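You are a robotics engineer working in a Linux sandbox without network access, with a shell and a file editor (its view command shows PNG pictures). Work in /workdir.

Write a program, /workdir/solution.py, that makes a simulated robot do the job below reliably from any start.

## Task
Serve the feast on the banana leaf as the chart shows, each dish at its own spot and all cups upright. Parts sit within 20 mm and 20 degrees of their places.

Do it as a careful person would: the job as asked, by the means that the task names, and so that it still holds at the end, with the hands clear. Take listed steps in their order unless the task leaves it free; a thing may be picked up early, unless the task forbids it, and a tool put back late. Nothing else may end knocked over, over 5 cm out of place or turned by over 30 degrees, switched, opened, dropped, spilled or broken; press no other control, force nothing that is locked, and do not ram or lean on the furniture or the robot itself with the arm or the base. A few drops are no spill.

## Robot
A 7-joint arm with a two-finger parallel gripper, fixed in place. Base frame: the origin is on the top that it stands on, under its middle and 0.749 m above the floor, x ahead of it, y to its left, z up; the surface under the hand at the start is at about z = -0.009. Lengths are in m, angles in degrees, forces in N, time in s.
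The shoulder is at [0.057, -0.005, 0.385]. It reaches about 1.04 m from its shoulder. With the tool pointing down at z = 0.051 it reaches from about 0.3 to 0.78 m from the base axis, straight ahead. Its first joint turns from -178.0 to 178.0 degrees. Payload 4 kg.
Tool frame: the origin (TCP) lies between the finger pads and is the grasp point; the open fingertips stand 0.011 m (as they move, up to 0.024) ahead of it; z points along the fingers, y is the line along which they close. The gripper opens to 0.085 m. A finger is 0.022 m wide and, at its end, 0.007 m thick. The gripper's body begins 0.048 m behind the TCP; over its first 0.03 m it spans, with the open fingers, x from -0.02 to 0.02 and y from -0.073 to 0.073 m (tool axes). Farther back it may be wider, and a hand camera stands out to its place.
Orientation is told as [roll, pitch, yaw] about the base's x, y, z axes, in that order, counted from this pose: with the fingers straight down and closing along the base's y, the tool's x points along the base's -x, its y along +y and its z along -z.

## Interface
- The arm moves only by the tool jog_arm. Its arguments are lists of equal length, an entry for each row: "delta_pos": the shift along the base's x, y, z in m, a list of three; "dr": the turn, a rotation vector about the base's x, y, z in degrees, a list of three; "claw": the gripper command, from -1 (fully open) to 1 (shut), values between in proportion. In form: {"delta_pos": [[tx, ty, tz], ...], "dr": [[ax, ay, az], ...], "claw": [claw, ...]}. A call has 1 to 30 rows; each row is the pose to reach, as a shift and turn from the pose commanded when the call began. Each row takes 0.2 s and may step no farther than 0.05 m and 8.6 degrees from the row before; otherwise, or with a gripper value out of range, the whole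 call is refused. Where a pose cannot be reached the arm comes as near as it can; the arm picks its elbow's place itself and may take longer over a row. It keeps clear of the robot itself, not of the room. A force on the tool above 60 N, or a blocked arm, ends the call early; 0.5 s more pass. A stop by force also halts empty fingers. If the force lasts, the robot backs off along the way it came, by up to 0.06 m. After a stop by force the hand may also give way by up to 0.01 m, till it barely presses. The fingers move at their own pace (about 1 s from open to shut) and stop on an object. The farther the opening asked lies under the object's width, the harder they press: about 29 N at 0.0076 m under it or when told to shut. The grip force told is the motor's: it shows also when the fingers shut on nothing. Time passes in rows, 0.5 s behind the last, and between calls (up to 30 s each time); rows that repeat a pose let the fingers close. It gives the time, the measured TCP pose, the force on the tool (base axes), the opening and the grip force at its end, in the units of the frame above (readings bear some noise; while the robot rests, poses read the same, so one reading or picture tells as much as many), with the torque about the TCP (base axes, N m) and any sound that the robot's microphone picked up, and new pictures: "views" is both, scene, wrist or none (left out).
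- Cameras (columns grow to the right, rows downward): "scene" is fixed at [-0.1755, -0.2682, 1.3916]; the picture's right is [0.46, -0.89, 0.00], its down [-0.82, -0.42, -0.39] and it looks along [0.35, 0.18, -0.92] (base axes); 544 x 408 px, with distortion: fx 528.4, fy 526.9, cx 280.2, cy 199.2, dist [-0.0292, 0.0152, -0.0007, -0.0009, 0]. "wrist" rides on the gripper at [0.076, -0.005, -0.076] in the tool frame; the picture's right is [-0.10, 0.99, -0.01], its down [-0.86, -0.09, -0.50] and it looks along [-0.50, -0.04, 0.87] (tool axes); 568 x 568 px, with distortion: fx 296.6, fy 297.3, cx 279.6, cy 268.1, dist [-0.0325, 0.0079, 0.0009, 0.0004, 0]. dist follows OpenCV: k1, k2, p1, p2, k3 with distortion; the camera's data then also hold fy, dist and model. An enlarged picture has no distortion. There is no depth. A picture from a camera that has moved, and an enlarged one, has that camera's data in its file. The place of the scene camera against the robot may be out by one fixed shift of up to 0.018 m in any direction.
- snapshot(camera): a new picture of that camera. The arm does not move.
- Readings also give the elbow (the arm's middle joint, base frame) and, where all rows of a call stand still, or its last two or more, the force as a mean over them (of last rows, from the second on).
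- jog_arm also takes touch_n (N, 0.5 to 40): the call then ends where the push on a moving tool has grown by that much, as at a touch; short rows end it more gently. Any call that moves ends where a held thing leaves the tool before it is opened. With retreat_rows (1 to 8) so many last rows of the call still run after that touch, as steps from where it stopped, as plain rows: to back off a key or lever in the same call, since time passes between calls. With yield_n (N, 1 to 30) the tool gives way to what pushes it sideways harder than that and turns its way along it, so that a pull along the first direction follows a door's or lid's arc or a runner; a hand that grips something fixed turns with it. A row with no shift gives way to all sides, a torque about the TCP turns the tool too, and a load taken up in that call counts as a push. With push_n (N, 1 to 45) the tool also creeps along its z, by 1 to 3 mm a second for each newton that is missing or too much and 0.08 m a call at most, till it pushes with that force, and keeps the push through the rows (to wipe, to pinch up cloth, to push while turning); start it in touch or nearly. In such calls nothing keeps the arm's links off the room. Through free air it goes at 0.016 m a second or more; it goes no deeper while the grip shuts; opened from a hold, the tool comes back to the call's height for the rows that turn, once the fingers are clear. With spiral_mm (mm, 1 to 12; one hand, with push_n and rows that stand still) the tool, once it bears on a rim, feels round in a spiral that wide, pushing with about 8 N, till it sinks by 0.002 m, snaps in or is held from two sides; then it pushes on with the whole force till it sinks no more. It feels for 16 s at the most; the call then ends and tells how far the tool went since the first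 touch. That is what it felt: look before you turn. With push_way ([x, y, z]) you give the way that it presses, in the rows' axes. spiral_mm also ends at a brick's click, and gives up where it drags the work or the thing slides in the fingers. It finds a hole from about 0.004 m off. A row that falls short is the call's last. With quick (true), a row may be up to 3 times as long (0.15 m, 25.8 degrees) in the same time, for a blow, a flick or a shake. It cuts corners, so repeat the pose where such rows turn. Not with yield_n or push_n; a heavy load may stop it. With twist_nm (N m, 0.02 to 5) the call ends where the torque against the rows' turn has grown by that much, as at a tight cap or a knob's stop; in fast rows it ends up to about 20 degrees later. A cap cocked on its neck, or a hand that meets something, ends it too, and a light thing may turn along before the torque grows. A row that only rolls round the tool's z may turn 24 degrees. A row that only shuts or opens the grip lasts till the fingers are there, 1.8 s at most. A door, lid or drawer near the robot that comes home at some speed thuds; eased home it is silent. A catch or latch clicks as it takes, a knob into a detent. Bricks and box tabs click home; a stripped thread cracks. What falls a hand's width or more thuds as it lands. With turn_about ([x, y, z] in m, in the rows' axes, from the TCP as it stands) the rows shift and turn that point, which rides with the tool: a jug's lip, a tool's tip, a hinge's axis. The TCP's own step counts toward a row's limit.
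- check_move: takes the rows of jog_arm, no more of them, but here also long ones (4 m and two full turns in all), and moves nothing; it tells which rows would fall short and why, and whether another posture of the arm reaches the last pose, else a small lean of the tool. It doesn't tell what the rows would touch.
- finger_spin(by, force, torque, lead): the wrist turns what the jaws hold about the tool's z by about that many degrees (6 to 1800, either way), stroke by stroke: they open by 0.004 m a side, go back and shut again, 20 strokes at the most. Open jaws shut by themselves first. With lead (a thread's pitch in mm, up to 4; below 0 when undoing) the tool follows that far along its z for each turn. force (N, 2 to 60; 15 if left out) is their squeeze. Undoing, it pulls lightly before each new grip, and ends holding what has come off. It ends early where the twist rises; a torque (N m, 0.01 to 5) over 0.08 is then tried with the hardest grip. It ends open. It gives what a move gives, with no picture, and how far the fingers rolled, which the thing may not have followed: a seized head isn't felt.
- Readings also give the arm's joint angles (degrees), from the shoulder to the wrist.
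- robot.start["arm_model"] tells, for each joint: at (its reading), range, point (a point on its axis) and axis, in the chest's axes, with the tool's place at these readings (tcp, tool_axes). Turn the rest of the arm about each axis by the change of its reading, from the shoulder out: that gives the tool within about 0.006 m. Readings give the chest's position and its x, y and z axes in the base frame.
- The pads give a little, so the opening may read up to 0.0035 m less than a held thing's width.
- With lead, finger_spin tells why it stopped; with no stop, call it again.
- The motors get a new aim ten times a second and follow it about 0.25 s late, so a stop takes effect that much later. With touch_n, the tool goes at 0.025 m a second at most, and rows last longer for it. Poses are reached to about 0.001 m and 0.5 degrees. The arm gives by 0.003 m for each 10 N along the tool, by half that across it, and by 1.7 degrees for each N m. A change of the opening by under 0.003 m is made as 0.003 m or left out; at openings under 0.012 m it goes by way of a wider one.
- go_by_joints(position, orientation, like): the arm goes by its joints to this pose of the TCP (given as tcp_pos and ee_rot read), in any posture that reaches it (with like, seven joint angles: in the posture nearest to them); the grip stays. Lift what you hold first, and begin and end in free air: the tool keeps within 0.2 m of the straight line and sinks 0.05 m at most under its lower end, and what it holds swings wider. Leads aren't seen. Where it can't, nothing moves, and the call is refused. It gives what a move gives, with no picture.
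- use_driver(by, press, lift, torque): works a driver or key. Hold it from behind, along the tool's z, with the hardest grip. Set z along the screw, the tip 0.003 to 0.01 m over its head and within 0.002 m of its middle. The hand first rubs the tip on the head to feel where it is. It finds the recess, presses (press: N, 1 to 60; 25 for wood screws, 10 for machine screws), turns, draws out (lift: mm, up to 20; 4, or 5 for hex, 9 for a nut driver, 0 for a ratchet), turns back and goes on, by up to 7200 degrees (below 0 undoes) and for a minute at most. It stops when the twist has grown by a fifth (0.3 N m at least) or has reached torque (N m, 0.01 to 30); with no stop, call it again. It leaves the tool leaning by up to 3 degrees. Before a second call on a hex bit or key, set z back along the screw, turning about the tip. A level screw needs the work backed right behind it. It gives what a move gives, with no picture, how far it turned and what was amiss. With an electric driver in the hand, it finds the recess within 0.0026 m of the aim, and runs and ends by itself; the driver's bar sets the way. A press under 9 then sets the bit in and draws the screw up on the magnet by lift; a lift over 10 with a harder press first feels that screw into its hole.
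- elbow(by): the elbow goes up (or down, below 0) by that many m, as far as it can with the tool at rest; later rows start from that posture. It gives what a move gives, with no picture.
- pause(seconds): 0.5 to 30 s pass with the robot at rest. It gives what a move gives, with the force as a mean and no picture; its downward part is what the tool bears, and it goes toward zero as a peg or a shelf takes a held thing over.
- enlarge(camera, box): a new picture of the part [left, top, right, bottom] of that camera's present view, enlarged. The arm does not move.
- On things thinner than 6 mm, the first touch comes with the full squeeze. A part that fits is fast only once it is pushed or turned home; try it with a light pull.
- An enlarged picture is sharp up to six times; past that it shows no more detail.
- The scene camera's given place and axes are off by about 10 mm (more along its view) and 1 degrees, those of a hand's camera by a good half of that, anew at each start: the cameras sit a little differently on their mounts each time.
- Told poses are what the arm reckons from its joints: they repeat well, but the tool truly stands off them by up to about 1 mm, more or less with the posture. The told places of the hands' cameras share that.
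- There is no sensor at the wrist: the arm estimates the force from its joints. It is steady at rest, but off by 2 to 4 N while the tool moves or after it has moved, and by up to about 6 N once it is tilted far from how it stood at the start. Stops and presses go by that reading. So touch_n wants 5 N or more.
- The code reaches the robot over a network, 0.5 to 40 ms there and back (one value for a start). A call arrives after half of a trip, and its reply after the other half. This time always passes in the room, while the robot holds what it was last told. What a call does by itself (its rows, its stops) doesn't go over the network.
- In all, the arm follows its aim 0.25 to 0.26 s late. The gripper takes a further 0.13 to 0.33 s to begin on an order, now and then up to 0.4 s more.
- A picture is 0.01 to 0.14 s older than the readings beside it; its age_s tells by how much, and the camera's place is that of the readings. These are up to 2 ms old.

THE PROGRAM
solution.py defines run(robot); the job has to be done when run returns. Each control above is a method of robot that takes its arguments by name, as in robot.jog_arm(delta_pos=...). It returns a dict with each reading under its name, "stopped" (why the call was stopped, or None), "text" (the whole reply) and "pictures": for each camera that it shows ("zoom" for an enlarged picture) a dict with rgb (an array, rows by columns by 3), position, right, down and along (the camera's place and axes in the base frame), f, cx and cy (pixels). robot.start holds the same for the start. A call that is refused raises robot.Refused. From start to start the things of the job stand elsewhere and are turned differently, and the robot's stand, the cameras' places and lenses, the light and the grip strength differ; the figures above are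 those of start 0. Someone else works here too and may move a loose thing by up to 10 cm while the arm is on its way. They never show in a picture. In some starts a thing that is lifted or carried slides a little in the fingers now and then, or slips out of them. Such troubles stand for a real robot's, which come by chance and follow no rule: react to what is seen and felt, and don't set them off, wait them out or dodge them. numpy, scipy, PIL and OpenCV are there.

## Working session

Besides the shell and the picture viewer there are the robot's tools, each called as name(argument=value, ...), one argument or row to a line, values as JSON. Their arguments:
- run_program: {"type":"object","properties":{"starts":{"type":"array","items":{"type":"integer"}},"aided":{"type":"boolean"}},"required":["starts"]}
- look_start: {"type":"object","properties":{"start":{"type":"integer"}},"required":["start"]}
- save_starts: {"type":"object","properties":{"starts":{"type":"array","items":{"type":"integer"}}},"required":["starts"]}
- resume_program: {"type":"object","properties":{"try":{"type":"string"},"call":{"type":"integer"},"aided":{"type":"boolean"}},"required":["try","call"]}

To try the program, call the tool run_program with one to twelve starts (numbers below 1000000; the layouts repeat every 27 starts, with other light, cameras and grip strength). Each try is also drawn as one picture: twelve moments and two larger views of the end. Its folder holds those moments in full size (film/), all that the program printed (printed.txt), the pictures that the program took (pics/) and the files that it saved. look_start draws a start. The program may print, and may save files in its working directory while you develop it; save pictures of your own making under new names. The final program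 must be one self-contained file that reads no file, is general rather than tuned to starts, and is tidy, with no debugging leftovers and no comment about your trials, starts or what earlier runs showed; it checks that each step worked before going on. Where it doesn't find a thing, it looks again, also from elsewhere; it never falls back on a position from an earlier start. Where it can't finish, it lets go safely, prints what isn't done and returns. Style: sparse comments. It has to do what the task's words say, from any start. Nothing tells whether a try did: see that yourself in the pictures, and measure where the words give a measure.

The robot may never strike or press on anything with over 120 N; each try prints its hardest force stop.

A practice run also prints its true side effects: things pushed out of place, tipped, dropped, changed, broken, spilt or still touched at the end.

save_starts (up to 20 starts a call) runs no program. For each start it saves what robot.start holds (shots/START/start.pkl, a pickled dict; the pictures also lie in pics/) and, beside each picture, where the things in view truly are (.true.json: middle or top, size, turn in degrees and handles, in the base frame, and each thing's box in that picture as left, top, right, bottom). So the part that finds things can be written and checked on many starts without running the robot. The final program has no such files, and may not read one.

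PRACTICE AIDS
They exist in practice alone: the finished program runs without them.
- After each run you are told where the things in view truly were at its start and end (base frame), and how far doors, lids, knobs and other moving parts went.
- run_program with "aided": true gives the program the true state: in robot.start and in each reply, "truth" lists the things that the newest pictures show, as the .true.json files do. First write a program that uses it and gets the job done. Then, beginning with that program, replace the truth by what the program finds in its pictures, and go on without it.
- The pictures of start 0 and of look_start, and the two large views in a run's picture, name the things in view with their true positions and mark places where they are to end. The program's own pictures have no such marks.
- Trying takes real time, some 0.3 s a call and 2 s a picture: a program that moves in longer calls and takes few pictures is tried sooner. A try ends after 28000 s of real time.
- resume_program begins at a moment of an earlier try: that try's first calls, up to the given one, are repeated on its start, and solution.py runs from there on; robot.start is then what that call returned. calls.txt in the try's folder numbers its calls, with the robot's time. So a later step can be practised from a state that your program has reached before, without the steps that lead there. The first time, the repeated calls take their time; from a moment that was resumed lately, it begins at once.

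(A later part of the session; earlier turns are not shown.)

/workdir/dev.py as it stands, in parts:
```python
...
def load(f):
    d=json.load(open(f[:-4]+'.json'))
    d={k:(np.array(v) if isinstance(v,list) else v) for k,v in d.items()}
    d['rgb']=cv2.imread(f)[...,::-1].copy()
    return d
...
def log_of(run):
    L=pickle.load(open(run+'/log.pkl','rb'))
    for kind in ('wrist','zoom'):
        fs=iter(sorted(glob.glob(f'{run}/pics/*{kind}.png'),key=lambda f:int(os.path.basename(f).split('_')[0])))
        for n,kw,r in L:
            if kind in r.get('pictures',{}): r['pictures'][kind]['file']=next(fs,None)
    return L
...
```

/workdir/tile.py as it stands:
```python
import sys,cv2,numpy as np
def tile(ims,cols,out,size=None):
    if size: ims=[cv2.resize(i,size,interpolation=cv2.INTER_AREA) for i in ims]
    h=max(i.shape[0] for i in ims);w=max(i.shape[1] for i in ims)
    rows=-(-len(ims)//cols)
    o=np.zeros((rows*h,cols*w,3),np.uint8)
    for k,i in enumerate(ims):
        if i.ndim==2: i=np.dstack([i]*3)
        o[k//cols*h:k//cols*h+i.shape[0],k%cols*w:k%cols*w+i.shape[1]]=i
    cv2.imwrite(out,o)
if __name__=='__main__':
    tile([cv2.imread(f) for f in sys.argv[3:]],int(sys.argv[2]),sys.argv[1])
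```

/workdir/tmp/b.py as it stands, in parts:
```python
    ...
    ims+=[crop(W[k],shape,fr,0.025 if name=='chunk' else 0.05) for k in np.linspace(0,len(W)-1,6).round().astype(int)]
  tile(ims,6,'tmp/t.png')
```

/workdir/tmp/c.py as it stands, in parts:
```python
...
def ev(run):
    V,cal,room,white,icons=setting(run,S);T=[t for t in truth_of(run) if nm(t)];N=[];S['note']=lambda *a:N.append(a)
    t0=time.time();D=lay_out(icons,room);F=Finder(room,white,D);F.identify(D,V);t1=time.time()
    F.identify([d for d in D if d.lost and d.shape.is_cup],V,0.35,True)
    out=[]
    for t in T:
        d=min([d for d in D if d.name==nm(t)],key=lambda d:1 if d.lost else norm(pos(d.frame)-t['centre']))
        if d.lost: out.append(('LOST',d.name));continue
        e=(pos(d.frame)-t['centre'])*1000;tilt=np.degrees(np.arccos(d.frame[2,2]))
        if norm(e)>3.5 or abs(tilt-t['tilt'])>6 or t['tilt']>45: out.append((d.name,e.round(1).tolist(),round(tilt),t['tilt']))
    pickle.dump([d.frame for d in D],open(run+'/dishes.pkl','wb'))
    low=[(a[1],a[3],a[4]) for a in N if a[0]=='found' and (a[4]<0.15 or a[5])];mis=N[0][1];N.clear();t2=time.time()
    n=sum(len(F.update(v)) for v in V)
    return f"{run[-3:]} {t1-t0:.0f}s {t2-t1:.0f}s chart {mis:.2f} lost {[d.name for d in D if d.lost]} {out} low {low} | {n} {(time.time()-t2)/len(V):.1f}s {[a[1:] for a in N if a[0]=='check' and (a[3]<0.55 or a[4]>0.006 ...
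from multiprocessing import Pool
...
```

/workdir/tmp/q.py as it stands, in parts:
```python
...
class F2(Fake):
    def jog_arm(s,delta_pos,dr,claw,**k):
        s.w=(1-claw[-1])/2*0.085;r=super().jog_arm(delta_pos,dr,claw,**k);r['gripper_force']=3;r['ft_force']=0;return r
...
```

```bash
cd /workdir; sed -i 's/np.float64//g' runs/013*/dev.txt; grep -v travel runs/013_start218/dev.txt | sed -n 20,50p | cut -c1-170; echo; grep -v travel runs/013_start216/dev.txt | sed -n 20,75p | cut -c1-170; grep -h "held\|down\|slip\|pick f\|back" runs/013*/dev.txt | cut -c1-200; tail -qn1 runs/013*/dev.txt
```

```text
[41 120s] --- serve curd 0 [0.3034 0.3393 0.019 ]
[42 137s] route 0.1 best 0.0 tilt 0 z 0.051 gaps [1.] [0.0242]
[43 139s] found avial [0.1563 0.3327 0.0177] 0.95 0.14 False
[43 139s] found jaggery payasam [0.184  0.4037 0.0293] 0.98 0.23 False
[43 139s] found chunk [0.1123 0.4275 0.0115] 0.91 0.18 False
[43 139s] recover avial 0.27
[48 151s] found avial [0.0536 0.3128 0.018 ] 0.97 0.31 False
[48 151s] found jaggery payasam [0.182  0.4069 0.0301] 0.99 0.37 False
[48 151s] found chunk [0.1125 0.4286 0.0117] 0.97 0.35 False
[48 151s] --- serve curd 0 [0.3036 0.3389 0.019 ]
[50 158s] route 0.1 best 0.0 tilt 0 z 0.051 gaps [1.] [0.0238]
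[51 159s] found avial [0.1563 0.3327 0.0177] 0.95 0.14 False
[51 159s] found jaggery payasam [0.1846 0.4041 0.0293] 0.98 0.23 False
[51 159s] found chunk [0.1135 0.428  0.0115] 0.89 0.16 False
[51 159s] recover avial 0.27
[56 171s] found avial [0.0538 0.3126 0.0178] 0.97 0.31 False
[56 171s] found jaggery payasam [0.1822 0.4068 0.0301] 0.99 0.37 False
[56 171s] found chunk [0.1127 0.4285 0.0113] 0.97 0.36 False
[56 171s] --- serve curd 0 [0.3039 0.3389 0.019 ]
[58 177s] route 0.1 best 0.0 tilt 0 z 0.051 gaps [1.] [0.0237]
[59 179s] found avial [0.156  0.3327 0.0177] 0.95 0.13 False
[59 179s] found jaggery payasam [0.1843 0.4042 0.0293] 0.98 0.23 False
[59 179s] found chunk [0.1133 0.4279 0.0114] 0.89 0.16 False
[59 179s] recover avial 0.27
[64 193s] found avial [0.0538 0.3128 0.0179] 0.97 0.33 False
[64 193s] found jaggery payasam [0.1822 0.407  0.0301] 0.99 0.37 False
[64 193s] found chunk [0.1127 0.4287 0.0114] 0.98 0.37 False
[64 193s] --- serve curd 0 [0.3037 0.3387 0.019 ]
[66 198s] route 0.1 best 0.0 tilt 0 z 0.051 gaps [1.] [0.0239]
[67 200s] found avial [0.1559 0.3326 0.0177] 0.94 0.13 False
[67 200s] found jaggery payasam [0.1837 0.4038 0.0293] 0.99 0.23 False

[44 120s] --- serve chunk 0 [0.3573 0.1369 0.0133]
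[45 136s] route 0.55 best 0.3 tilt 0 z 0.082 gaps [0.0139] [0.0088]
[51 143s] held chunk 0.0199 0.0186 0.0191 30.0
[52 145s] slipped chunk t: 159.2
tcp_pos: [0.3572, 0.1365, 0.0577]
ee_rot: [0.2, 0.1, -111.3]
ft_force: [0.8, 1.8, 0.0]
ft_torque: [-0.26, 0.19, -0.1]
gripper_width: 0.0183
gripper_force: 0.0
joint angles: [24.6, 45.3, 0.1, 129.8, -0.6, 4.7, 44.8]
elbow: [0.334, 0.1203, 0.681]
joints allow a turn about the tool's z of: [300.0, -210.0]
chest position: [0.0002, -0.0001, 0.3846]
chest axes: [[1.0, 0.0, 0.0], [0.0, 1.0, 0.0], [0.0, 0.0, 1.0]]
stopped in row 3: the held thing left the tool; the commanded pose is now the measured one
[55 147s] recover chunk 0.27
[59 156s] found chunk [0.3564 0.1367 0.0133] 0.95 0.34 False
[59 156s] --- serve chunk 1 [0.3564 0.1367 0.0133]
[60 160s] route 0.55 best 0.3 tilt 0 z 0.082 gaps [0.0138] [0.0088]
[66 166s] held chunk 0.0199 0.0186 0.02 4.2
[68 172s] down False [-0.0002 -0.0002 -0.0002] [1.4, 0.5, 0.6] 5.0
[71 176s] --- serve beans 0 [ 0.2635 -0.2259  0.0193]
[73 181s] route 0.16 best 0.0 tilt 0 z 0.05 gaps [0.0385] [0.0377]
[77 187s] held beans 0.0508 0.0468 0.0499 16.5
[79 191s] down False [ 0.0004  0.0001 -0.    ] [0.0, 1.0, 0.2] 17.4
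[82 195s] --- serve fritter 0 [0.4548 0.0812 0.0183]
[84 200s] route 0.11 best 0.01 tilt 0 z 0.051 gaps [0.0222] [1.]
[98 216s] held fritter 0.04 0.0335 0.0345 3.7
[100 220s] down False [-0.0001  0.0003  0.001 ] [0.7, 1.7, 4.4] 3.4
[103 224s] found beans [ 0.3899 -0.1672  0.0199] 0.99 0.22 False
[103 224s] recover beans 0.27
[108 235s] found beans [ 0.3898 -0.1671  0.0204] 0.98 0.36 False
[108 235s] --- serve banana 0 [ 0.3971 -0.2401  0.0177]
[108 235s] no route banana
[108 235s] --- serve rice 0 [0.3597 0.0748 0.0228]
[109 239s] route 0.54 best 0.44 tilt 15 z 0.05 gaps [0.0197] [0.0335]
[121 250s] held rice 0.0562 0.051 0.0516 4.6
[123 254s] down False [-0.      0.0001  0.0004] [0.8, 1.8, 1.9] 4.3
[126 258s] --- serve banana 0 [ 0.3971 -0.2401  0.0177]
[128 263s] route 0.79 best 0.54 tilt 0 z 0.082 gaps [0.014] [0.0366]
[144 279s] held banana 0.027 0.0192 0.0191 17.3
[145 280s] slipped banana t: 336.6
tcp_pos: [0.3975, -0.2409, 0.0622]
ee_rot: [-0.1, 0.0, -21.8]
ft_force: [1.5, 1.4, 0.7]
ft_torque: [-0.26, 0.42, -0.03]
gripper_width: 0.0191
gripper_force: 0.1
joint angles: [-14.7, 51.0, 30.6, 114.1, -52.7, 29.7, -118.1]
elbow: [0.3771, -0.09, 0.6471]
joints allow a turn about the tool's z of: [70.0, -360.0]
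chest position: [0.0002, -0.0001, 0.3846]
chest axes: [[1.0, 0.0, 0.0], [0.0, 1.0, 0.0], [0.0, 0.0, 1.0]]
stopped in row 4: the held thing left the tool; the commanded pose is now the measured one
[148 283s] recover banana 0.27
[51 143s] held chunk 0.0199 0.0186 0.0191 30.0
[52 145s] slipped chunk t: 159.2
stopped in row 3: the held thing left the tool; the commanded pose is now the measured one
[66 166s] held chunk 0.0199 0.0186 0.02 4.2
[68 172s] down False [-0.0002 -0.0002 -0.0002] [1.4, 0.5, 0.6] 5.0
[77 187s] held beans 0.0508 0.0468 0.0499 16.5
[79 191s] down False [ 0.0004  0.0001 -0.    ] [0.0, 1.0, 0.2] 17.4
[98 216s] held fritter 0.04 0.0335 0.0345 3.7
[100 220s] down False [-0.0001  0.0003  0.001 ] [0.7, 1.7, 4.4] 3.4
[121 250s] held rice 0.0562 0.051 0.0516 4.6
[123 254s] down False [-0.      0.0001  0.0004] [0.8, 1.8, 1.9] 4.3
[144 279s] held banana 0.027 0.0192 0.0191 17.3
[145 280s] slipped banana t: 336.6
stopped in row 4: the held thing left the tool; the commanded pose is now the measured one
[419 912s] held banana 0.0278 0.0252 0.0263 4.8
[421 920s] down False [-0.0002  0.0013  0.0005] [0.0, 0.7, 0.9] 4.7
[439 956s] held jaggery payasam 0.0484 0.0444 0.0477 16.2
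[441 964s] down True [-0.0002  0.0011 -0.    ] [0.9, -1.6, 2.2] 16.7
[55 151s] held rice 0.0524 0.0485 0.05 3.3
[57 154s] down False [-0.     -0.0001 -0.0002] [-0.9, 0.0, 2.0] 2.7
[65 167s] held jaggery payasam 0.0437 0.0397 0.0432 17.7
[67 176s] down True [-0.0003 -0.0001  0.0001] [0.2, -1.1, 2.6] 16.8
[89 216s] held chunk 0.0186 0.0173 0.0184 3.9
[90 217s] back chunk stopped in row 2: the held thing left the tool; the commanded pose is now the measured one ((0.027188370829874613), (0.2937333656952439))
[92 219s] down True [0.0002 0.0004 0.0096] [0.3, -1.5, 1.6] 3.6
[102 232s] held chunk 0.0186 0.0173 0.0184 4.4
[104 236s] down False [0.0001 0.0001 0.    ] [0.5, -1.9, 2.9] 4.1
[116 258s] held thoran 0.0473 0.0433 0.048 21.3
[118 267s] down False [0.0004 0.0007 0.0007] [0.4, -0.9, 5.2] 20.6
[127 283s] held beet 0.0473 0.0433 0.0464 17.0
[129 292s] down True [0.0005 0.0005 0.0001] [0.6, -1.3, 2.4] 17.2
[380 788s] end cpu 95.230130515
[995 2145s] end cpu 277.81865582
[991 1975s] end cpu 229.383130137
[891 1867s] end cpu 280.198946438
```

```bash
cd /workdir && cat > lg.py <<'E'
import sys,pickle,glob,numpy as np
np.set_printoptions(precision=4,suppress=True,linewidth=200)
run=sorted(glob.glob('runs/*'+sys.argv[1]))[-1];L=pickle.load(open(run+'/log.pkl','rb'))
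for rng in sys.argv[2:]:
    a,b=map(int,rng.split('-'))
    for k in range(a,min(b+1,len(L))):
        n,kw,r=L[k]
        if 'tcp_pos' not in r: print(k,n,r.get('text',r));continue
        ex=[l for l in r['text'].split('\n')[8:] if not l.startswith(('chest','joints allow','picture','wrist'))]
        print(k,n[:3],len(kw.get('claw',[])),'ask %.1f'%((1-kw.get('claw',[0])[-1])*42.5),'t',r['t'],r['tcp_pos'],'F',r['ft_force'],'w %.1f'%(r['gripper_width']*1000),r['gripper_force'],'PIC' if r.get('pictures') else '',' | '.join(ex)[:230])
    print()
E
python3 lg.py 013_start216 45-54 61-67 85-99 129-146 378-380; python3 lg.py 013_start220 85-92 890-891
```

```text
45 jog 23 ask 31.9 t 149.2 [0.357, 0.1368, 0.1074] F [0.0, 0.7, 0.0] w 31.9 0.0  elbow: [0.29, 0.1011, 0.722]
46 jog 1 ask 31.9 t 150.0 [0.3572, 0.1369, 0.1075] F [0.2, 0.9, 0.0] w 31.9 0.1 PIC joint angles: [24.9, 36.6, 0.5, 129.5, -1.2, 13.8, 45.4] | elbow: [0.29, 0.1011, 0.722]
47 jog 1 ask 31.9 t 151.0 [0.3571, 0.1369, 0.1075] F [0.1, 0.8, 0.1] w 31.9 0.1  elbow: [0.29, 0.1011, 0.722]
48 jog 16 ask 31.9 t 154.7 [0.3567, 0.1364, 0.0324] F [0.8, 1.4, 1.0] w 31.9 0.1  elbow: [0.3551, 0.129, 0.6561]
49 jog 1 ask 19.9 t 155.8 [0.3567, 0.1364, 0.0324] F [0.9, 1.4, 1.2] w 20.0 1.0  joint angles: [24.6, 49.8, 0.1, 129.3, -0.7, 0.9, 45.0] | elbow: [0.3551, 0.129, 0.6561]
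50 jog 1 ask 23.1 t 157.0 [0.3567, 0.1364, 0.0323] F [0.9, 1.3, 1.0] w 22.9 0.1  joint angles: [24.6, 49.8, 0.1, 129.3, -0.7, 0.9, 45.0] | elbow: [0.3551, 0.129, 0.6561]
51 jog 1 ask 18.6 t 158.2 [0.3567, 0.1363, 0.0324] F [0.8, 1.3, 1.3] w 19.1 30.0  joint angles: [24.6, 49.8, 0.1, 129.3, -0.7, 0.9, 45.0] | elbow: [0.3551, 0.129, 0.6561]
52 jog 9 ask 18.6 t 159.2 [0.3572, 0.1365, 0.0577] F [0.8, 1.8, 0.0] w 18.3 0.0  elbow: [0.334, 0.1203, 0.681] | stopped in row 3: the held thing left the tool; the commanded pose is now the measured one
53 jog 1 ask 26.9 t 159.9 [0.3572, 0.1365, 0.0577] F [0.8, 1.8, -0.1] w 26.4 0.1  joint angles: [24.6, 45.3, 0.1, 129.8, -0.6, 4.7, 44.8] | elbow: [0.334, 0.1203, 0.681]
54 jog 4 ask 26.9 t 161.2 [0.3569, 0.1362, 0.1082] F [0.5, 2.5, 0.0] w 26.4 0.2  elbow: [0.29, 0.0991, 0.723]

61 jog 1 ask 31.9 t 182.9 [0.3564, 0.1365, 0.1078] F [-0.5, 1.5, -0.3] w 31.6 0.0 PIC joint angles: [18.9, 37.1, -7.6, 129.4, 18.7, 14.4, 25.8] | elbow: [0.3011, 0.077, 0.7211]
62 jog 1 ask 31.9 t 183.9 [0.3563, 0.1365, 0.1077] F [-0.6, 1.5, 0.2] w 31.6 0.0  elbow: [0.3011, 0.0761, 0.721]
63 jog 16 ask 31.9 t 187.6 [0.3565, 0.1369, 0.0318] F [1.0, 1.5, 1.2] w 31.6 0.0  elbow: [0.3561, 0.1277, 0.6561]
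64 jog 1 ask 19.9 t 188.8 [0.3565, 0.137, 0.0319] F [1.0, 1.4, 1.3] w 20.0 1.7  joint angles: [24.4, 49.9, -0.3, 129.3, 20.8, 0.8, 24.6] | elbow: [0.3549, 0.128, 0.656]
65 jog 1 ask 23.1 t 190.0 [0.3565, 0.137, 0.0319] F [0.9, 1.3, 1.1] w 22.9 0.1  joint angles: [24.4, 49.9, -0.3, 129.3, 20.8, 0.8, 24.6] | elbow: [0.3561, 0.1281, 0.6561]
66 jog 1 ask 18.6 t 190.9 [0.3565, 0.1369, 0.0319] F [1.0, 1.4, 1.2] w 20.0 4.2  joint angles: [24.4, 49.9, -0.3, 129.3, 20.8, 0.8, 24.6] | elbow: [0.3549, 0.1281, 0.6561]
67 jog 9 ask 18.6 t 193.2 [0.3833, 0.1255, 0.082] F [0.0, 1.5, 0.2] w 20.0 4.7  elbow: [0.3381, 0.059, 0.6961]

85 jog 1 ask 52.0 t 234.3 [0.4549, 0.0813, 0.1051] F [-0.1, -0.5, 0.9] w 51.9 0.1 PIC joint angles: [-9.0, 45.9, -30.1, 114.1, 43.3, 31.9, 83.4] | elbow: [0.355, -0.0531, 0.6801]
86 jog 1 ask 52.0 t 235.2 [0.455, 0.0813, 0.1051] F [-0.2, -0.5, 0.8] w 51.9 0.1  elbow: [0.355, -0.0531, 0.6801]
87 jog 15 ask 52.0 t 238.7 [0.4541, 0.0813, 0.0311] F [1.8, 1.4, 1.1] w 51.9 0.2  elbow: [0.3988, -0.0191, 0.6329]
88 jog 1 ask 40.0 t 239.8 [0.4542, 0.0813, 0.0313] F [1.9, 1.5, 1.3] w 40.0 0.0  joint angles: [-2.3, 54.2, -19.9, 114.2, 51.1, 21.0, 76.2] | elbow: [0.3988, -0.0191, 0.6329]
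89 jog 1 ask 43.2 t 241.1 [0.4542, 0.0813, 0.0312] F [1.9, 1.5, 1.2] w 43.2 0.1  joint angles: [-2.3, 54.2, -19.9, 114.2, 51.1, 21.0, 76.2] | elbow: [0.3988, -0.0191, 0.6329]
90 jog 1 ask 38.7 t 242.0 [0.4542, 0.0813, 0.0313] F [1.9, 1.3, 1.4] w 39.1 0.7  joint angles: [-2.3, 54.2, -19.9, 114.2, 51.1, 21.0, 76.2] | elbow: [0.3988, -0.0191, 0.6329]
91 jog 1 ask 41.9 t 243.2 [0.4542, 0.0813, 0.0312] F [1.9, 1.4, 1.2] w 42.0 0.1  joint angles: [-2.3, 54.2, -19.9, 114.2, 51.1, 21.0, 76.2] | elbow: [0.3988, -0.0191, 0.6329]
92 jog 1 ask 37.4 t 244.3 [0.4542, 0.0813, 0.0315] F [1.7, 1.4, 2.1] w 37.7 1.3  joint angles: [-2.3, 54.1, -19.9, 114.2, 51.1, 21.0, 76.2] | elbow: [0.399, -0.02, 0.6329]
93 jog 1 ask 40.6 t 245.6 [0.4542, 0.0812, 0.0314] F [1.9, 1.5, 1.2] w 40.3 0.0  joint angles: [-2.3, 54.1, -19.9, 114.2, 51.1, 21.0, 76.2] | elbow: [0.399, -0.0191, 0.6331]
94 jog 1 ask 36.1 t 246.7 [0.4541, 0.081, 0.0316] F [1.8, 1.5, 2.6] w 36.8 1.8  joint angles: [-2.3, 54.1, -20.0, 114.2, 51.0, 21.1, 76.2] | elbow: [0.3991, -0.0201, 0.6329]
95 jog 1 ask 39.3 t 247.9 [0.454, 0.081, 0.0306] F [1.7, 1.5, 1.4] w 39.7 0.3  joint angles: [-2.2, 54.2, -19.8, 114.2, 51.1, 20.9, 76.1] | elbow: [0.4001, -0.0188, 0.6332]
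96 jog 1 ask 34.8 t 249.0 [0.4541, 0.0808, 0.0314] F [1.8, 1.5, 1.0] w 35.1 1.8  joint angles: [-2.3, 54.1, -19.9, 114.2, 51.1, 21.1, 76.2] | elbow: [0.3989, -0.02, 0.633]
97 jog 1 ask 38.0 t 250.2 [0.4541, 0.0808, 0.0313] F [1.7, 1.4, 0.9] w 38.0 0.3  joint angles: [-2.3, 54.1, -19.9, 114.2, 51.1, 21.1, 76.2] | elbow: [0.3989, -0.02, 0.633]
98 jog 1 ask 33.5 t 251.4 [0.4541, 0.0808, 0.0318] F [1.6, 1.4, 2.5] w 34.5 3.7  joint angles: [-2.4, 54.1, -20.0, 114.2, 51.0, 21.2, 76.2] | elbow: [0.3989, -0.02, 0.633]
99 jog 11 ask 33.5 t 254.1 [0.3806, -0.0661, 0.051] F [1.4, 2.7, 0.9] w 33.9 3.3  elbow: [0.3532, -0.0909, 0.6729]

129 jog 1 ask 39.0 t 315.1 [0.397, -0.2401, 0.1075] F [1.7, 0.4, 0.9] w 39.7 0.0 PIC joint angles: [-10.4, 46.2, 37.2, 114.1, -47.5, 36.2, -122.3] | elbow: [0.3598, -0.062, 0.6731]
130 jog 1 ask 39.0 t 316.3 [0.3971, -0.2411, 0.1074] F [1.8, 1.1, 0.9] w 39.7 0.1  elbow: [0.3598, -0.062, 0.6731]
131 jog 16 ask 39.0 t 320.1 [0.3974, -0.2414, 0.0318] F [1.1, 1.6, 2.0] w 39.7 0.0  elbow: [0.3871, -0.109, 0.626]
132 jog 1 ask 27.0 t 321.2 [0.3974, -0.2415, 0.0318] F [0.9, 1.7, 2.1] w 27.5 0.0  joint angles: [-17.4, 54.6, 26.5, 113.3, -56.1, 25.9, -115.0] | elbow: [0.3871, -0.109, 0.626]
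133 jog 1 ask 30.2 t 322.4 [0.3974, -0.2415, 0.0318] F [0.9, 1.7, 1.9] w 30.4 0.0  joint angles: [-17.4, 54.6, 26.5, 113.3, -56.1, 25.9, -115.0] | elbow: [0.3871, -0.109, 0.626]
134 jog 1 ask 25.7 t 323.3 [0.3974, -0.2415, 0.0319] F [1.0, 1.7, 2.2] w 26.1 1.7  joint angles: [-17.4, 54.6, 26.5, 113.3, -56.1, 25.9, -115.0] | elbow: [0.3871, -0.109, 0.626]
135 jog 1 ask 28.9 t 324.6 [0.3974, -0.2415, 0.0318] F [1.0, 1.7, 2.0] w 28.7 0.0  joint angles: [-17.4, 54.6, 26.5, 113.3, -56.1, 25.9, -115.0] | elbow: [0.3871, -0.109, 0.626]
136 jog 1 ask 24.4 t 326.6 [0.3974, -0.2415, 0.0321] F [1.1, 1.6, 2.0] w 24.4 0.1  joint angles: [-17.3, 54.6, 26.6, 113.3, -56.0, 26.0, -115.1] | elbow: [0.3871, -0.109, 0.626] | stopped in row 1: the held thing left the tool; the commanded pose is now the measured one
137 jog 1 ask 27.6 t 327.8 [0.3974, -0.2415, 0.0321] F [1.1, 1.6, 2.0] w 27.3 0.0  joint angles: [-17.4, 54.6, 26.6, 113.3, -56.0, 26.0, -115.1] | elbow: [0.3871, -0.109, 0.626]
138 jog 1 ask 23.1 t 328.9 [0.3974, -0.2415, 0.0321] F [1.1, 1.6, 2.0] w 23.2 0.0  joint angles: [-17.4, 54.6, 26.6, 113.3, -56.0, 26.0, -115.1] | elbow: [0.3871, -0.109, 0.626]
139 jog 1 ask 26.3 t 330.1 [0.3974, -0.2415, 0.0321] F [1.0, 1.6, 2.0] w 26.4 0.1  joint angles: [-17.4, 54.6, 26.6, 113.3, -56.0, 26.0, -115.1] | elbow: [0.3871, -0.109, 0.626]
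140 jog 1 ask 21.8 t 331.2 [0.3974, -0.2415, 0.0321] F [1.0, 1.7, 1.9] w 21.2 0.0  joint angles: [-17.4, 54.6, 26.6, 113.3, -56.0, 26.0, -115.1] | elbow: [0.3871, -0.109, 0.626]
141 jog 1 ask 25.0 t 332.5 [0.3974, -0.2415, 0.0321] F [1.0, 1.6, 1.9] w 25.2 0.0  joint angles: [-17.4, 54.6, 26.6, 113.3, -56.0, 26.0, -115.1] | elbow: [0.3871, -0.109, 0.626]
142 jog 1 ask 20.5 t 333.4 [0.3974, -0.2415, 0.0321] F [1.0, 1.5, 2.0] w 20.3 0.0  joint angles: [-17.4, 54.6, 26.6, 113.3, -56.0, 26.0, -115.1] | elbow: [0.3871, -0.109, 0.626]
143 jog 1 ask 23.7 t 334.6 [0.3974, -0.2415, 0.0321] F [0.9, 1.6, 2.0] w 23.5 0.0  joint angles: [-17.4, 54.6, 26.6, 113.3, -56.0, 26.0, -115.1] | elbow: [0.3871, -0.109, 0.626]
144 jog 1 ask 19.2 t 335.6 [0.3974, -0.2415, 0.0321] F [0.9, 1.6, 2.5] w 19.1 17.3  joint angles: [-17.4, 54.6, 26.6, 113.3, -56.0, 26.0, -115.1] | elbow: [0.3871, -0.109, 0.626]
145 jog 19 ask 19.2 t 336.6 [0.3975, -0.2409, 0.0622] F [1.5, 1.4, 0.7] w 19.1 0.1  elbow: [0.3771, -0.09, 0.6471] | stopped in row 4: the held thing left the tool; the commanded pose is now the measured one
146 jog 1 ask 34.0 t 337.7 [0.3977, -0.2409, 0.062] F [1.3, 1.4, 0.7] w 33.9 0.0  joint angles: [-14.7, 51.1, 30.6, 114.0, -52.7, 29.7, -118.1] | elbow: [0.3771, -0.09, 0.6471]

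378 jog 25 ask 85.0 t 1121.6 [0.2704, -0.0719, 0.3439] F [1.6, 1.0, -0.2] w 84.7 0.1  elbow: [0.0642, -0.0179, 0.8051]
379 jog 1 ask 85.0 t 1122.3 [0.2705, -0.072, 0.3438] F [1.6, 1.0, -0.2] w 84.7 0.1 PIC joint angles: [-57.9, 2.9, -37.3, 117.9, -0.4, 70.8, 1.2] | elbow: [0.0639, -0.0191, 0.8049]
380 jog 28 ask 85.0 t 1128.3 [0.3043, 0.0858, 0.3385] F [-0.4, 2.6, 1.6] w 84.7 0.0  elbow: [0.0192, 0.0239, 0.8031] | stops so far: 1 | stopped in row 25: the arm was blocked (arm near the robot's body); the commanded pose is now the measured one

85 jog 1 ask 30.6 t 241.6 [0.1929, 0.3279, 0.1147] F [0.6, -1.0, -0.1] w 30.8 0.1  elbow: [0.1761, 0.2249, 0.721]
86 jog 16 ask 30.6 t 245.3 [0.1937, 0.3279, 0.0384] F [0.8, -1.1, 3.3] w 30.8 0.2  elbow: [0.192, 0.29, 0.66]
87 jog 1 ask 18.6 t 246.8 [0.1938, 0.3279, 0.0384] F [0.8, -1.0, 3.3] w 18.8 0.5  joint angles: [66.4, 49.2, -1.6, 124.3, 10.1, 6.5, -42.4] | elbow: [0.192, 0.29, 0.66]
88 jog 1 ask 21.8 t 248.1 [0.1938, 0.3279, 0.0383] F [0.8, -1.0, 3.3] w 21.6 0.1  joint angles: [66.4, 49.2, -1.6, 124.3, 10.1, 6.5, -42.4] | elbow: [0.192, 0.29, 0.66]
89 jog 1 ask 17.3 t 250.1 [0.1938, 0.3279, 0.0384] F [0.8, -1.0, 3.3] w 18.4 3.9  joint angles: [66.4, 49.2, -1.6, 124.3, 10.1, 6.5, -42.4] | elbow: [0.192, 0.29, 0.66]
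90 jog 5 ask 17.3 t 250.7 [0.1938, 0.3277, 0.0495] F [0.2, -1.1, 0.0] w 18.4 3.6  elbow: [0.1901, 0.281, 0.6702] | stopped in row 2: the held thing left the tool; the commanded pose is now the measured one
91 jog 1 ask 17.3 t 252.0 [0.1934, 0.3284, 0.048] F [0.4, -1.5, 1.3] w 18.4 9.5  elbow: [0.1899, 0.282, 0.6689]
92 jog 8 ask 17.3 t 252.6 [0.1934, 0.3284, 0.048] F [0.3, -1.5, 1.6] w 18.4 3.6  elbow: [0.1899, 0.282, 0.6689] | stopped in row 2: the held thing left the tool; the commanded pose is now the measured one

890 jog 1 ask 85.0 t 2788.6 [0.4416, -0.1182, 0.2005] F [-0.4, -2.6, -0.1] w 85.2 0.0 PIC joint angles: [-25.6, 28.1, 7.1, 118.2, -36.3, 37.2, 50.3] | elbow: [0.237, -0.0911, 0.7561]
891 jog 23 ask 85.0 t 2793.8 [0.4573, -0.0321, 0.2024] F [1.5, -1.8, 1.2] w 85.2 0.1  elbow: [0.242, 0.108, 0.749]
```

```bash
cd /workdir && cat > pv.py <<'E'
import sys
from dev import *
ims=[]
for a in sys.argv[2:]:
    r,ks=a.split(':');L=log_of(sorted(glob.glob('runs/*'+r))[-1])
    for k in ks.split(','):
        k=int(k)
        while 'wrist' not in L[k][2].get('pictures',{}): k+=1
        im=cv2.imread(L[k][2]['pictures']['wrist']['file']);cv2.putText(im,f'{r[-3:]}:{k}',(5,22),0,0.8,(0,0,255),2);ims.append(im)
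c=int(sys.argv[1]);s=min(568,1500//c);tile(ims,c,'tmp/t.png',(s,s))
E
python3 pv.py 4 013_start216:46,55,129,147,149,152 013_start220:84,94; grep -v travel runs/013_start216/dev.txt | sed -n 76,90p | cut -c1-150; cat runs/013_start216/printed.txt | tail -5; grep -n "^13[4-7]\|^5[0-2]" runs/013_start216/calls.txt | cut -c1-200
```

```text
[153 293s] recover banana 0.4
[159 306s] resurvey ['banana']
[177 344s] --- serve thoran 0 [ 0.3604 -0.4002  0.0173]
[179 351s] route 0.32 best 0.01 tilt 0 z 0.08 gaps [0.021] [0.0159]
[180 352s] found mango [ 0.3352 -0.3016  0.015 ] 0.98 0.18 False
[180 352s] found pappadam [ 0.2384 -0.4909  0.0118] 1.0 0.24 False
[180 352s] recover mango 0.27
[184 362s] found mango [ 0.3351 -0.3007  0.015 ] 0.99 0.33 False
[184 362s] found pappadam [ 0.2375 -0.4895  0.0119] 0.97 0.35 False
[184 362s] recover banana 0.27
[188 370s] recover banana 0.4
[194 384s] resurvey ['banana']
[212 422s] --- serve thoran 0 [ 0.3613 -0.4028  0.0173]
[214 429s] route 0.32 best 0.01 tilt 0 z 0.08 gaps [0.0202] [0.0159]
[215 431s] found mango [ 0.3352 -0.3017  0.0151] 0.98 0.19 False
    if not len(keep) or self.travel(goals[keep], costs[keep], opening=FULL_OPEN) is None:
                        ~~~~~~~~~~~^^^^^^^^^^^^^^^^^^^^^^^^^^^^^^^^^^^^^^^^^^^^^
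  File "solution.py", line 1218, in travel
    raise Trouble('the arm stopped on its way')
<run_path>.Trouble: the arm stopped on its way
50:50 157.0 s jog_arm
51:51 158.2 s jog_arm
52:52 159.2 s jog_arm
134:134 323.3 s jog_arm
135:135 324.6 s jog_arm
136:136 326.6 s jog_arm
137:137 327.8 s jog_arm
```

View /workdir/tmp/t.png

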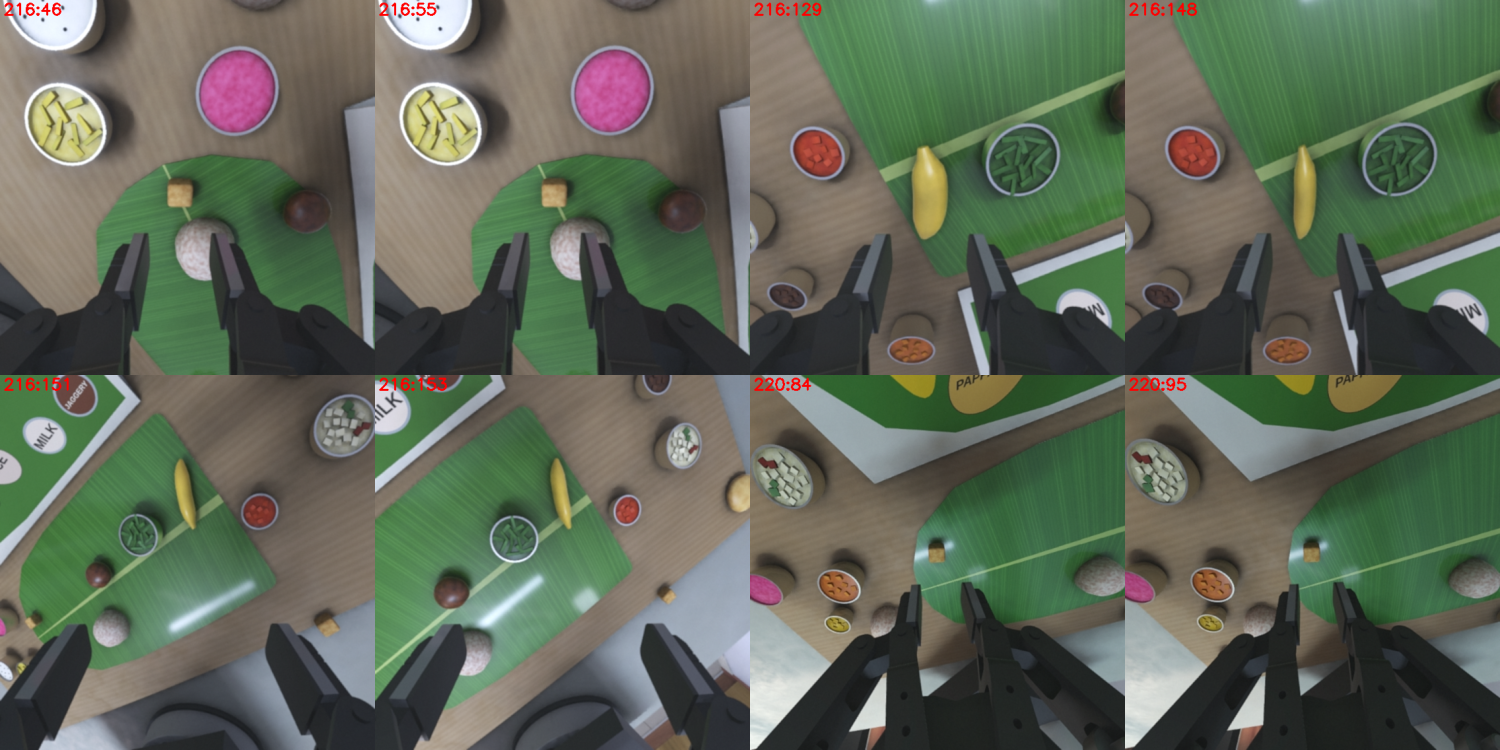

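```bash
cd /workdir && grep -h "^ask\|^lift\|^up\|^[a-z ]*$" runs/006*/printed.txt runs/007*/printed.txt | cut -c1-90 | tail -42; tail -3 runs/007*/printed.txt | cut -c1-200; python3 lg.py 013_start216 111-123 | cut -c1-110;  python3 lg.py 013_start219 413-421 | cut -c1-110; python3 lg.py 013_start220 47-57 99-104 115-118| cut -c1-110
```

```text
ask 0.0410 41.8 [0.1 0.4 0.2] F [0.2, -0.5, 1.6] w 0.0412 0.0 [61, 50, -8, 124, 49, 8, -48
ask 0.0370 43.0 [0.1 0.4 0.1] F [0.2, -0.4, 1.6] w 0.0372 0.1 [61, 50, -8, 124, 49, 8, -48
ask 0.0330 44.2 [0.1 0.4 0.3] F [0.2, -0.6, 2.0] w 0.0364 18.1 [61, 50, -8, 124, 49, 8, -4
ask 0.0290 44.9 [0.1 0.4 0.3] F [0.2, -0.5, 1.9] w 0.0364 18.8 [61, 50, -8, 124, 49, 8, -4
up 46.2 [-0.2  0.4  0.4] F [-0.2, -1.8, -0.8] w 0.0364 17.8 [52, 42, -21, 124, 43, 20, -42

up 51.7 [ 0.3 -0.5  0.2] F [-1.1, -2.0, 0.2] w 0.0493 0.1 [52, 42, -22, 124, 42, 21, -40] 
ask 0.0510 60.6 [ 0.4 -0.1 -0.2] F [-0.8, -1.4, 3.0] w 0.0512 0.1 [31, 64, -23, 76, 30, 46
ask 0.0470 61.8 [ 0.4 -0.1 -0.2] F [-0.8, -1.4, 3.0] w 0.0473 0.0 [31, 64, -23, 76, 30, 46
ask 0.0430 63.0 [ 0.4 -0.1 -0.1] F [-0.9, -1.4, 3.1] w 0.0456 18.0 [31, 64, -23, 76, 30, 4
ask 0.0390 63.8 [ 0.4 -0.1 -0.1] F [-0.8, -1.3, 3.5] w 0.0456 18.2 [31, 64, -23, 76, 30, 4
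up 65.1 [0.2 0.  0.2] F [-1.2, -2.7, -0.3] w 0.0456 18.2 [30, 59, -26, 76, 29, 52, -20] {}

up 70.5 [-0.6 -0.4  0.4] F [-0.6, -2.3, 1.4] w 0.0588 0.0 [30, 59, -25, 76, 28, 51, -19] {
ask 0.0600 79.7 [-0.3 -0.3  0.1] F [-1.3, -1.6, 1.4] w 0.0596 0.0 [24, 51, 13, 133, 75, -1
ask 0.0560 80.9 [-0.2 -0.3  0.1] F [-1.0, -1.5, 1.4] w 0.056 0.5 [24, 51, 13, 133, 75, -11
ask 0.0520 82.2 [-0.2 -0.3  0.4] F [-1.6, -1.7, 1.7] w 0.0543 5.5 [24, 51, 13, 133, 75, -1
ask 0.0480 83.6 [-0.3 -0.3  0.8] F [-0.7, -1.6, 3.4] w 0.0532 12.7 [24, 51, 13, 133, 76, -
up 85.1 [-0.5 -0.2 -0.2] F [0.8, -2.7, -0.5] w 0.0532 12.6 [-4, 43, -24, 132, 66, 18, 24] 

up 91.3 [0.2 0.1 0.4] F [-0.7, -2.8, 0.6] w 0.068 0.1 [-7, 42, -28, 132, 62, 21, 28] {}
ask 0.0620 102.8 [ 0.3  0.9 -0.4] F [-1.1, -2.6, 2.6] w 0.0619 0.0 [-72, 59, -2, 90, 3, 32
ask 0.0580 104.0 [ 0.3  0.9 -0.4] F [-1.1, -2.5, 2.7] w 0.058 0.1 [-72, 59, -2, 90, 3, 32,
ask 0.0540 105.2 [ 0.3  0.8 -0.2] F [-1.1, -2.6, 2.7] w 0.0552 1.6 [-72, 59, -2, 90, 3, 32
ask 0.0500 106.4 [0.3 0.8 0.3] F [-1.3, -2.2, 4.0] w 0.0532 9.9 [-72, 59, -2, 90, 3, 32, -
up 107.7 [ 0.2  0.8 -0.1] F [-0.4, -0.7, 1.4] w 0.0532 9.7 [-72, 52, -4, 90, 4, 38, -3] {}

up 113.4 [-0.9  0.1  0.2] F [-0.7, -0.7, 1.4] w 0.07 0.0 [-72, 50, -3, 90, 4, 39, -2] {}
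ask 0.0440 125.5 [-0.5  0.4 -0.2] F [0.5, -1.7, 2.6] w 0.044 0.2 [-6, 56, -26, 114, 60, 25
ask 0.0400 126.4 [-0.4  0.4 -0.3] F [0.6, -1.7, 2.6] w 0.04 0.1 [-6, 56, -26, 114, 60, 25,
ask 0.0360 127.3 [-0.5  0.4  0.1] F [0.4, -1.7, 3.4] w 0.0372 2.2 [-6, 56, -26, 114, 60, 2
ask 0.0320 128.2 [-0.6  0.6  0.6] F [0.3, -1.8, 4.2] w 0.0339 5.5 [-6, 56, -26, 114, 60, 2
up 129.5 [-0.2 -0.3 -0.1] F [-1.6, -1.8, 1.2] w 0.0344 4.5 [-12, 49, -34, 114, 52, 33, 42]

up 135.3 [ 0.1 -0.8  0.3] F [-0.6, -1.2, 1.3] w 0.0524 0.0 [-13, 48, -36, 114, 52, 34, 43]
ask 0.0240 143.9 [ 0.1 -0.8 -0.3] F [-1.0, -0.6, 1.3] w 0.0235 0.1 [23, 50, -2, 129, 54, 2
ask 0.0200 145.1 [ 0.1 -0.8 -0.3] F [-1.0, -0.6, 1.4] w 0.0199 1.1 [23, 50, -2, 129, 54, 2
ask 0.0160 146.0 [ 0.1 -0.8 -0.3] F [-1.1, -0.6, 1.6] w 0.0196 10.7 [23, 50, -2, 129, 54, 
ask 0.0120 147.1 [ 0.1 -0.8 -0.3] F [-1.0, -0.6, 1.5] w 0.0193 28.8 [23, 50, -2, 129, 54, 
up 148.4 [ 0.4 -0.7  0.1] F [-1.5, -2.4, 0.5] w 0.0193 29.0 [10, 41, -19, 129, 48, 17, -4]

up 153.8 [-0.4 -0.1  0.2] F [0.0, 1.4, 0.0] w 0.0319 0.1 [9, 40, -21, 129, 47, 18, -3] {}
v 43.9 [0. 0. 0.] F [0.4, 0.2, 1.3] w 0.0853 0.0 [173, -66, 79, 111, 69, 117, 176] {}
STOP None | t: 45.2 [-0.1547 -0.2519  0.0011]
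v 45.2 [0. 0. 0.] F [-0.4, 0.3, 1.1] w 0.0853 0.0 [153, -71, 55, 130, 56, 118, 175] {}
111 jog 1 ask 68.2 t 284.1 [0.3623, 0.077, 0.1038] F [2.3, 0.5, 2.3] w 68.4 0.1  elbow: [0.3432, 0.037, 0.6939
112 jog 15 ask 68.2 t 287.6 [0.3618, 0.0767, 0.0301] F [0.2, 1.3, 2.0] w 68.4 0.0  elbow: [0.3911, 0.064, 0.63
113 jog 1 ask 56.2 t 288.8 [0.3617, 0.0767, 0.03] F [0.3, 1.5, 2.0] w 56.3 0.0  joint angles: [11.8, 53.3, -7.
114 jog 1 ask 59.4 t 290.0 [0.3617, 0.0767, 0.03] F [0.2, 1.4, 2.0] w 59.2 0.1  joint angles: [11.8, 53.4, -7.
115 jog 1 ask 54.9 t 290.9 [0.3617, 0.0766, 0.03] F [0.3, 1.3, 1.9] w 55.1 0.0  joint angles: [11.8, 53.4, -7.
116 jog 1 ask 58.1 t 292.1 [0.3617, 0.0766, 0.0299] F [0.4, 1.4, 2.0] w 58.3 0.1  joint angles: [11.8, 53.4, -
117 jog 1 ask 53.6 t 293.2 [0.3617, 0.0766, 0.03] F [0.3, 1.5, 2.3] w 53.6 1.2  joint angles: [11.8, 53.4, -7.
118 jog 1 ask 56.8 t 294.5 [0.3617, 0.0766, 0.0299] F [0.3, 1.5, 1.9] w 56.3 0.1  joint angles: [11.8, 53.4, -
119 jog 1 ask 52.3 t 295.4 [0.3618, 0.0766, 0.03] F [0.2, 1.3, 2.2] w 52.8 1.8  joint angles: [11.8, 53.3, -7.
120 jog 1 ask 55.5 t 296.6 [0.3618, 0.0766, 0.03] F [0.3, 1.4, 1.9] w 55.7 0.0  joint angles: [11.8, 53.4, -7.
121 jog 1 ask 51.0 t 297.5 [0.3619, 0.0767, 0.0303] F [0.3, 1.6, 2.8] w 51.6 4.6  joint angles: [11.8, 53.3, -
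122 jog 8 ask 51.0 t 299.8 [0.3025, -0.0243, 0.0495] F [1.3, 0.9, -0.3] w 51.6 4.8  elbow: [0.3729, -0.0439, 0
123 jog 10 ask 51.0 t 302.3 [0.3034, -0.0243, 0.0303] F [0.8, 1.8, 1.9] w 51.6 4.3  elbow: [0.3901, -0.0398, 0

413 jog 1 ask 39.8 t 1376.3 [0.3905, -0.2443, 0.1154] F [-0.1, -0.7, -0.9] w 40.0 0.1  elbow: [0.28, -0.1489, 
414 jog 16 ask 39.8 t 1380.0 [0.3903, -0.2439, 0.0406] F [0.7, -0.3, -0.3] w 40.0 0.1  elbow: [0.3819, -0.0829
415 jog 1 ask 27.8 t 1381.3 [0.3908, -0.2442, 0.0405] F [0.5, -0.2, -0.7] w 28.1 0.0  joint angles: [-13.7, 51
416 jog 1 ask 31.0 t 1382.6 [0.3908, -0.2442, 0.0404] F [0.5, -0.2, -0.6] w 30.7 0.0  joint angles: [-13.7, 51
417 jog 1 ask 26.5 t 1383.7 [0.3909, -0.2441, 0.04] F [0.7, -0.2, -0.6] w 27.4 0.8  joint angles: [-13.7, 51.8
418 jog 1 ask 29.7 t 1384.9 [0.3908, -0.2442, 0.04] F [0.7, -0.2, -0.7] w 30.3 0.0  joint angles: [-13.7, 51.8
419 jog 1 ask 25.2 t 1386.0 [0.3908, -0.2441, 0.04] F [0.6, -0.2, -0.7] w 26.3 4.8  joint angles: [-13.7, 51.8
420 jog 25 ask 25.2 t 1391.6 [0.3118, 0.0973, 0.0902] F [1.1, -0.6, 0.8] w 26.3 4.4  elbow: [0.336, 0.0741, 0.
421 jog 16 ask 25.2 t 1395.3 [0.3114, 0.0972, 0.0407] F [0.0, 0.7, 0.9] w 26.3 4.7  elbow: [0.3702, 0.0992, 0.

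47 jog 1 ask 64.4 t 151.1 [0.2437, 0.1518, 0.1106] F [1.5, -1.5, 0.8] w 64.4 0.0  joint angles: [44.2, 37.6, 4
48 jog 15 ask 64.4 t 154.6 [0.2436, 0.1511, 0.0371] F [1.9, -1.7, 4.0] w 64.4 0.0  elbow: [0.3038, 0.2169, 0.6
49 jog 1 ask 52.4 t 155.8 [0.2437, 0.1511, 0.0371] F [1.9, -1.7, 4.0] w 52.4 0.0  joint angles: [42.6, 50.9, 2
50 jog 1 ask 55.6 t 157.0 [0.2436, 0.1511, 0.0371] F [1.9, -1.7, 4.0] w 56.4 0.0  joint angles: [42.6, 50.9, 2
51 jog 1 ask 51.1 t 158.2 [0.2436, 0.1511, 0.0371] F [1.9, -1.7, 4.0] w 51.2 0.3  joint angles: [42.6, 50.9, 2
52 jog 1 ask 54.3 t 159.4 [0.2436, 0.151, 0.0371] F [2.0, -1.7, 4.0] w 54.4 0.0  joint angles: [42.6, 50.9, 2.
53 jog 1 ask 49.8 t 161.3 [0.2437, 0.151, 0.0361] F [1.8, -2.0, 4.0] w 54.0 0.1  joint angles: [42.5, 51.0, 2.
54 jog 1 ask 53.0 t 162.6 [0.2437, 0.151, 0.0361] F [1.9, -2.0, 3.9] w 53.6 0.0  joint angles: [42.5, 51.0, 2.
55 jog 1 ask 48.5 t 163.7 [0.2438, 0.151, 0.0363] F [1.9, -1.9, 4.6] w 50.0 3.3  joint angles: [42.5, 51.0, 2.
56 jog 5 ask 48.5 t 165.2 [0.2829, 0.1261, 0.0572] F [-1.2, -0.9, -0.2] w 50.0 3.1  elbow: [0.322, 0.166, 0.66
57 jog 9 ask 48.5 t 167.5 [0.2828, 0.1259, 0.0366] F [-0.9, 0.0, 2.0] w 50.0 2.7  elbow: [0.337, 0.1739, 0.649

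99 jog 16 ask 30.6 t 267.7 [0.1935, 0.3285, 0.0376] F [1.4, -1.2, 1.1] w 31.2 0.0  elbow: [0.1919, 0.2902, 0.6
100 jog 1 ask 18.6 t 268.8 [0.1935, 0.3283, 0.038] F [1.6, -1.6, 0.3] w 19.2 0.1  joint angles: [66.6, 49.2, -
101 jog 1 ask 21.8 t 270.0 [0.1935, 0.3283, 0.038] F [1.6, -1.6, 0.3] w 22.0 0.0  joint angles: [66.6, 49.2, -
102 jog 1 ask 17.3 t 271.2 [0.1934, 0.3284, 0.038] F [1.6, -1.6, 0.4] w 18.4 4.4  joint angles: [66.6, 49.2, -
103 jog 5 ask 17.3 t 272.7 [0.1729, 0.3136, 0.0586] F [1.0, -1.3, 2.2] w 18.4 4.0  elbow: [0.176, 0.276, 0.679
104 jog 9 ask 17.3 t 275.1 [0.1733, 0.314, 0.0384] F [0.5, -1.9, 2.9] w 18.4 4.1  elbow: [0.1781, 0.2941, 0.66

115 jog 16 ask 59.3 t 303.9 [0.0572, 0.3317, 0.0343] F [1.9, -2.1, 2.3] w 59.2 0.0  elbow: [0.0679, 0.3199, 0.
116 jog 1 ask 43.3 t 305.7 [0.0571, 0.3317, 0.0348] F [1.8, -2.5, 6.6] w 48.0 21.3  joint angles: [89.4, 49.5,
117 jog 26 ask 43.3 t 311.4 [0.4228, 0.1925, 0.0858] F [0.0, 0.7, 1.1] w 48.0 20.3  elbow: [0.3182, 0.14, 0.68
118 jog 16 ask 43.3 t 315.1 [0.423, 0.1932, 0.0368] F [0.4, -0.9, 5.2] w 48.0 20.6  elbow: [0.348, 0.156, 0.64
```

```bash
cd /workdir
cat > solution.py <<'E'
def run(robot):
    out=open('dev.txt','w');t=[robot.start['t']]
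    def show(tag,r):
        out.write('%s %.1fs w%.1f f%.1f%s | '%(tag,r['t']-t[0],r['gripper_width']*1000,r['gripper_force'],' STOP' if r['stopped'] else ''));t[0]=r['t']
    def g(*ws):
        show('ask '+','.join('%.1f'%w for w in ws),robot.jog_arm(delta_pos=[[0,0,0]]*len(ws),dr=[[0,0,0]]*len(ws),claw=[1-2*w/85 for w in ws]))
    def p(n):
        for _ in range(n): show('',robot.pause(seconds=0.5))
        out.write('\n')
    g(19.9);g(23.1);g(18.6);p(6)
    for a in (23.1,23.1,23.1,22.0,22.6,24.0,24.6,25,26,28,32):
        g(a);g(18.6);p(3)
    for b in (19.5,19.0,18.2,17.8,17.4,17.0):
        for d in (3.3,4.5,7,12):
            g(b+d);g(b);p(2)
E
```

```text
(no output)
```

resume_program(
  try="013_start216",
  call=48,
  aided=true,
)

```text
start 216: the program ran to its end; ended at 325 s after 160 calls; force stops 0; side effects: sadya chunk0 is still touched; picture: runs/014_start216/film.png
truly, at the start (base frame, m): thoran cup middle [0.362, -0.402, 0.018], turned -25.0 degrees; curd relish cup middle [0.334, 0.279, 0.018], turned 165.0 degrees; beetroot relish cup middle [0.418, 0.195, 0.018], turned 64.0 degrees; avial cup middle [0.307, 0.215, 0.018], turned 159.0 degrees; fried bean cup middle [0.262, -0.225, 0.02], turned 45.0 degrees; pumpkin curry cup middle [0.561, -0.325, 0.018], turned 74.0 degrees; ginger pickle cup middle [0.446, -0.408, 0.015], turned 33.0 degrees; mango pickle cup middle [0.335, -0.301, 0.015], turned -33.0 degrees; lime pickle cup middle [0.194, 0.327, 0.015], turned 23.0 degrees; jaggery payasam tumbler middle [0.482, 0.395, 0.031], turned -11.0 degrees; milk payasam tumbler middle [0.473, -0.502, 0.031], turned -56.0 degrees; red rice mound middle [0.359, 0.076, 0.023], turned 17.0 degrees; red rice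 mound middle [0.459, 0.268, 0.021], turned 72.0 degrees; small pappadam middle [0.237, -0.491, 0.012], turned 124.0 degrees; rice fritter middle [0.455, 0.081, 0.019], turned 75.0 degrees; jaggery banana chunk middle [0.357, 0.137, 0.014], turned -22.0 degrees
truly, at the end (base frame, m): thoran cup middle [0.362, -0.402, 0.018], turned -25.0 degrees; curd relish cup middle [0.334, 0.279, 0.018], turned 165.0 degrees; beetroot relish cup middle [0.418, 0.195, 0.018], turned 64.0 degrees; avial cup middle [0.307, 0.215, 0.018], turned 159.0 degrees; fried bean cup middle [0.261, -0.225, 0.02], turned 45.0 degrees; pumpkin curry cup middle [0.561, -0.325, 0.018], turned 74.0 degrees; ginger pickle cup middle [0.446, -0.408, 0.015], turned 33.0 degrees; mango pickle cup middle [0.335, -0.301, 0.015], turned -33.0 degrees; lime pickle cup middle [0.194, 0.327, 0.015], turned 23.0 degrees; jaggery payasam tumbler middle [0.482, 0.395, 0.031], turned -11.0 degrees; milk payasam tumbler middle [0.473, -0.502, 0.031], turned -56.0 degrees; red rice mound middle [0.359, 0.076, 0.023], turned 17.0 degrees; red rice mound middle [0.459, 0.268, 0.021], turned 72.0 degrees; small pappadam middle [0.237, -0.491, 0.012], turned 124.0 degrees; rice fritter middle [0.455, 0.081, 0.019], turned 75.0 degrees; jaggery banana chunk middle [0.357, 0.137, 0.014], turned -21.0 degrees
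```

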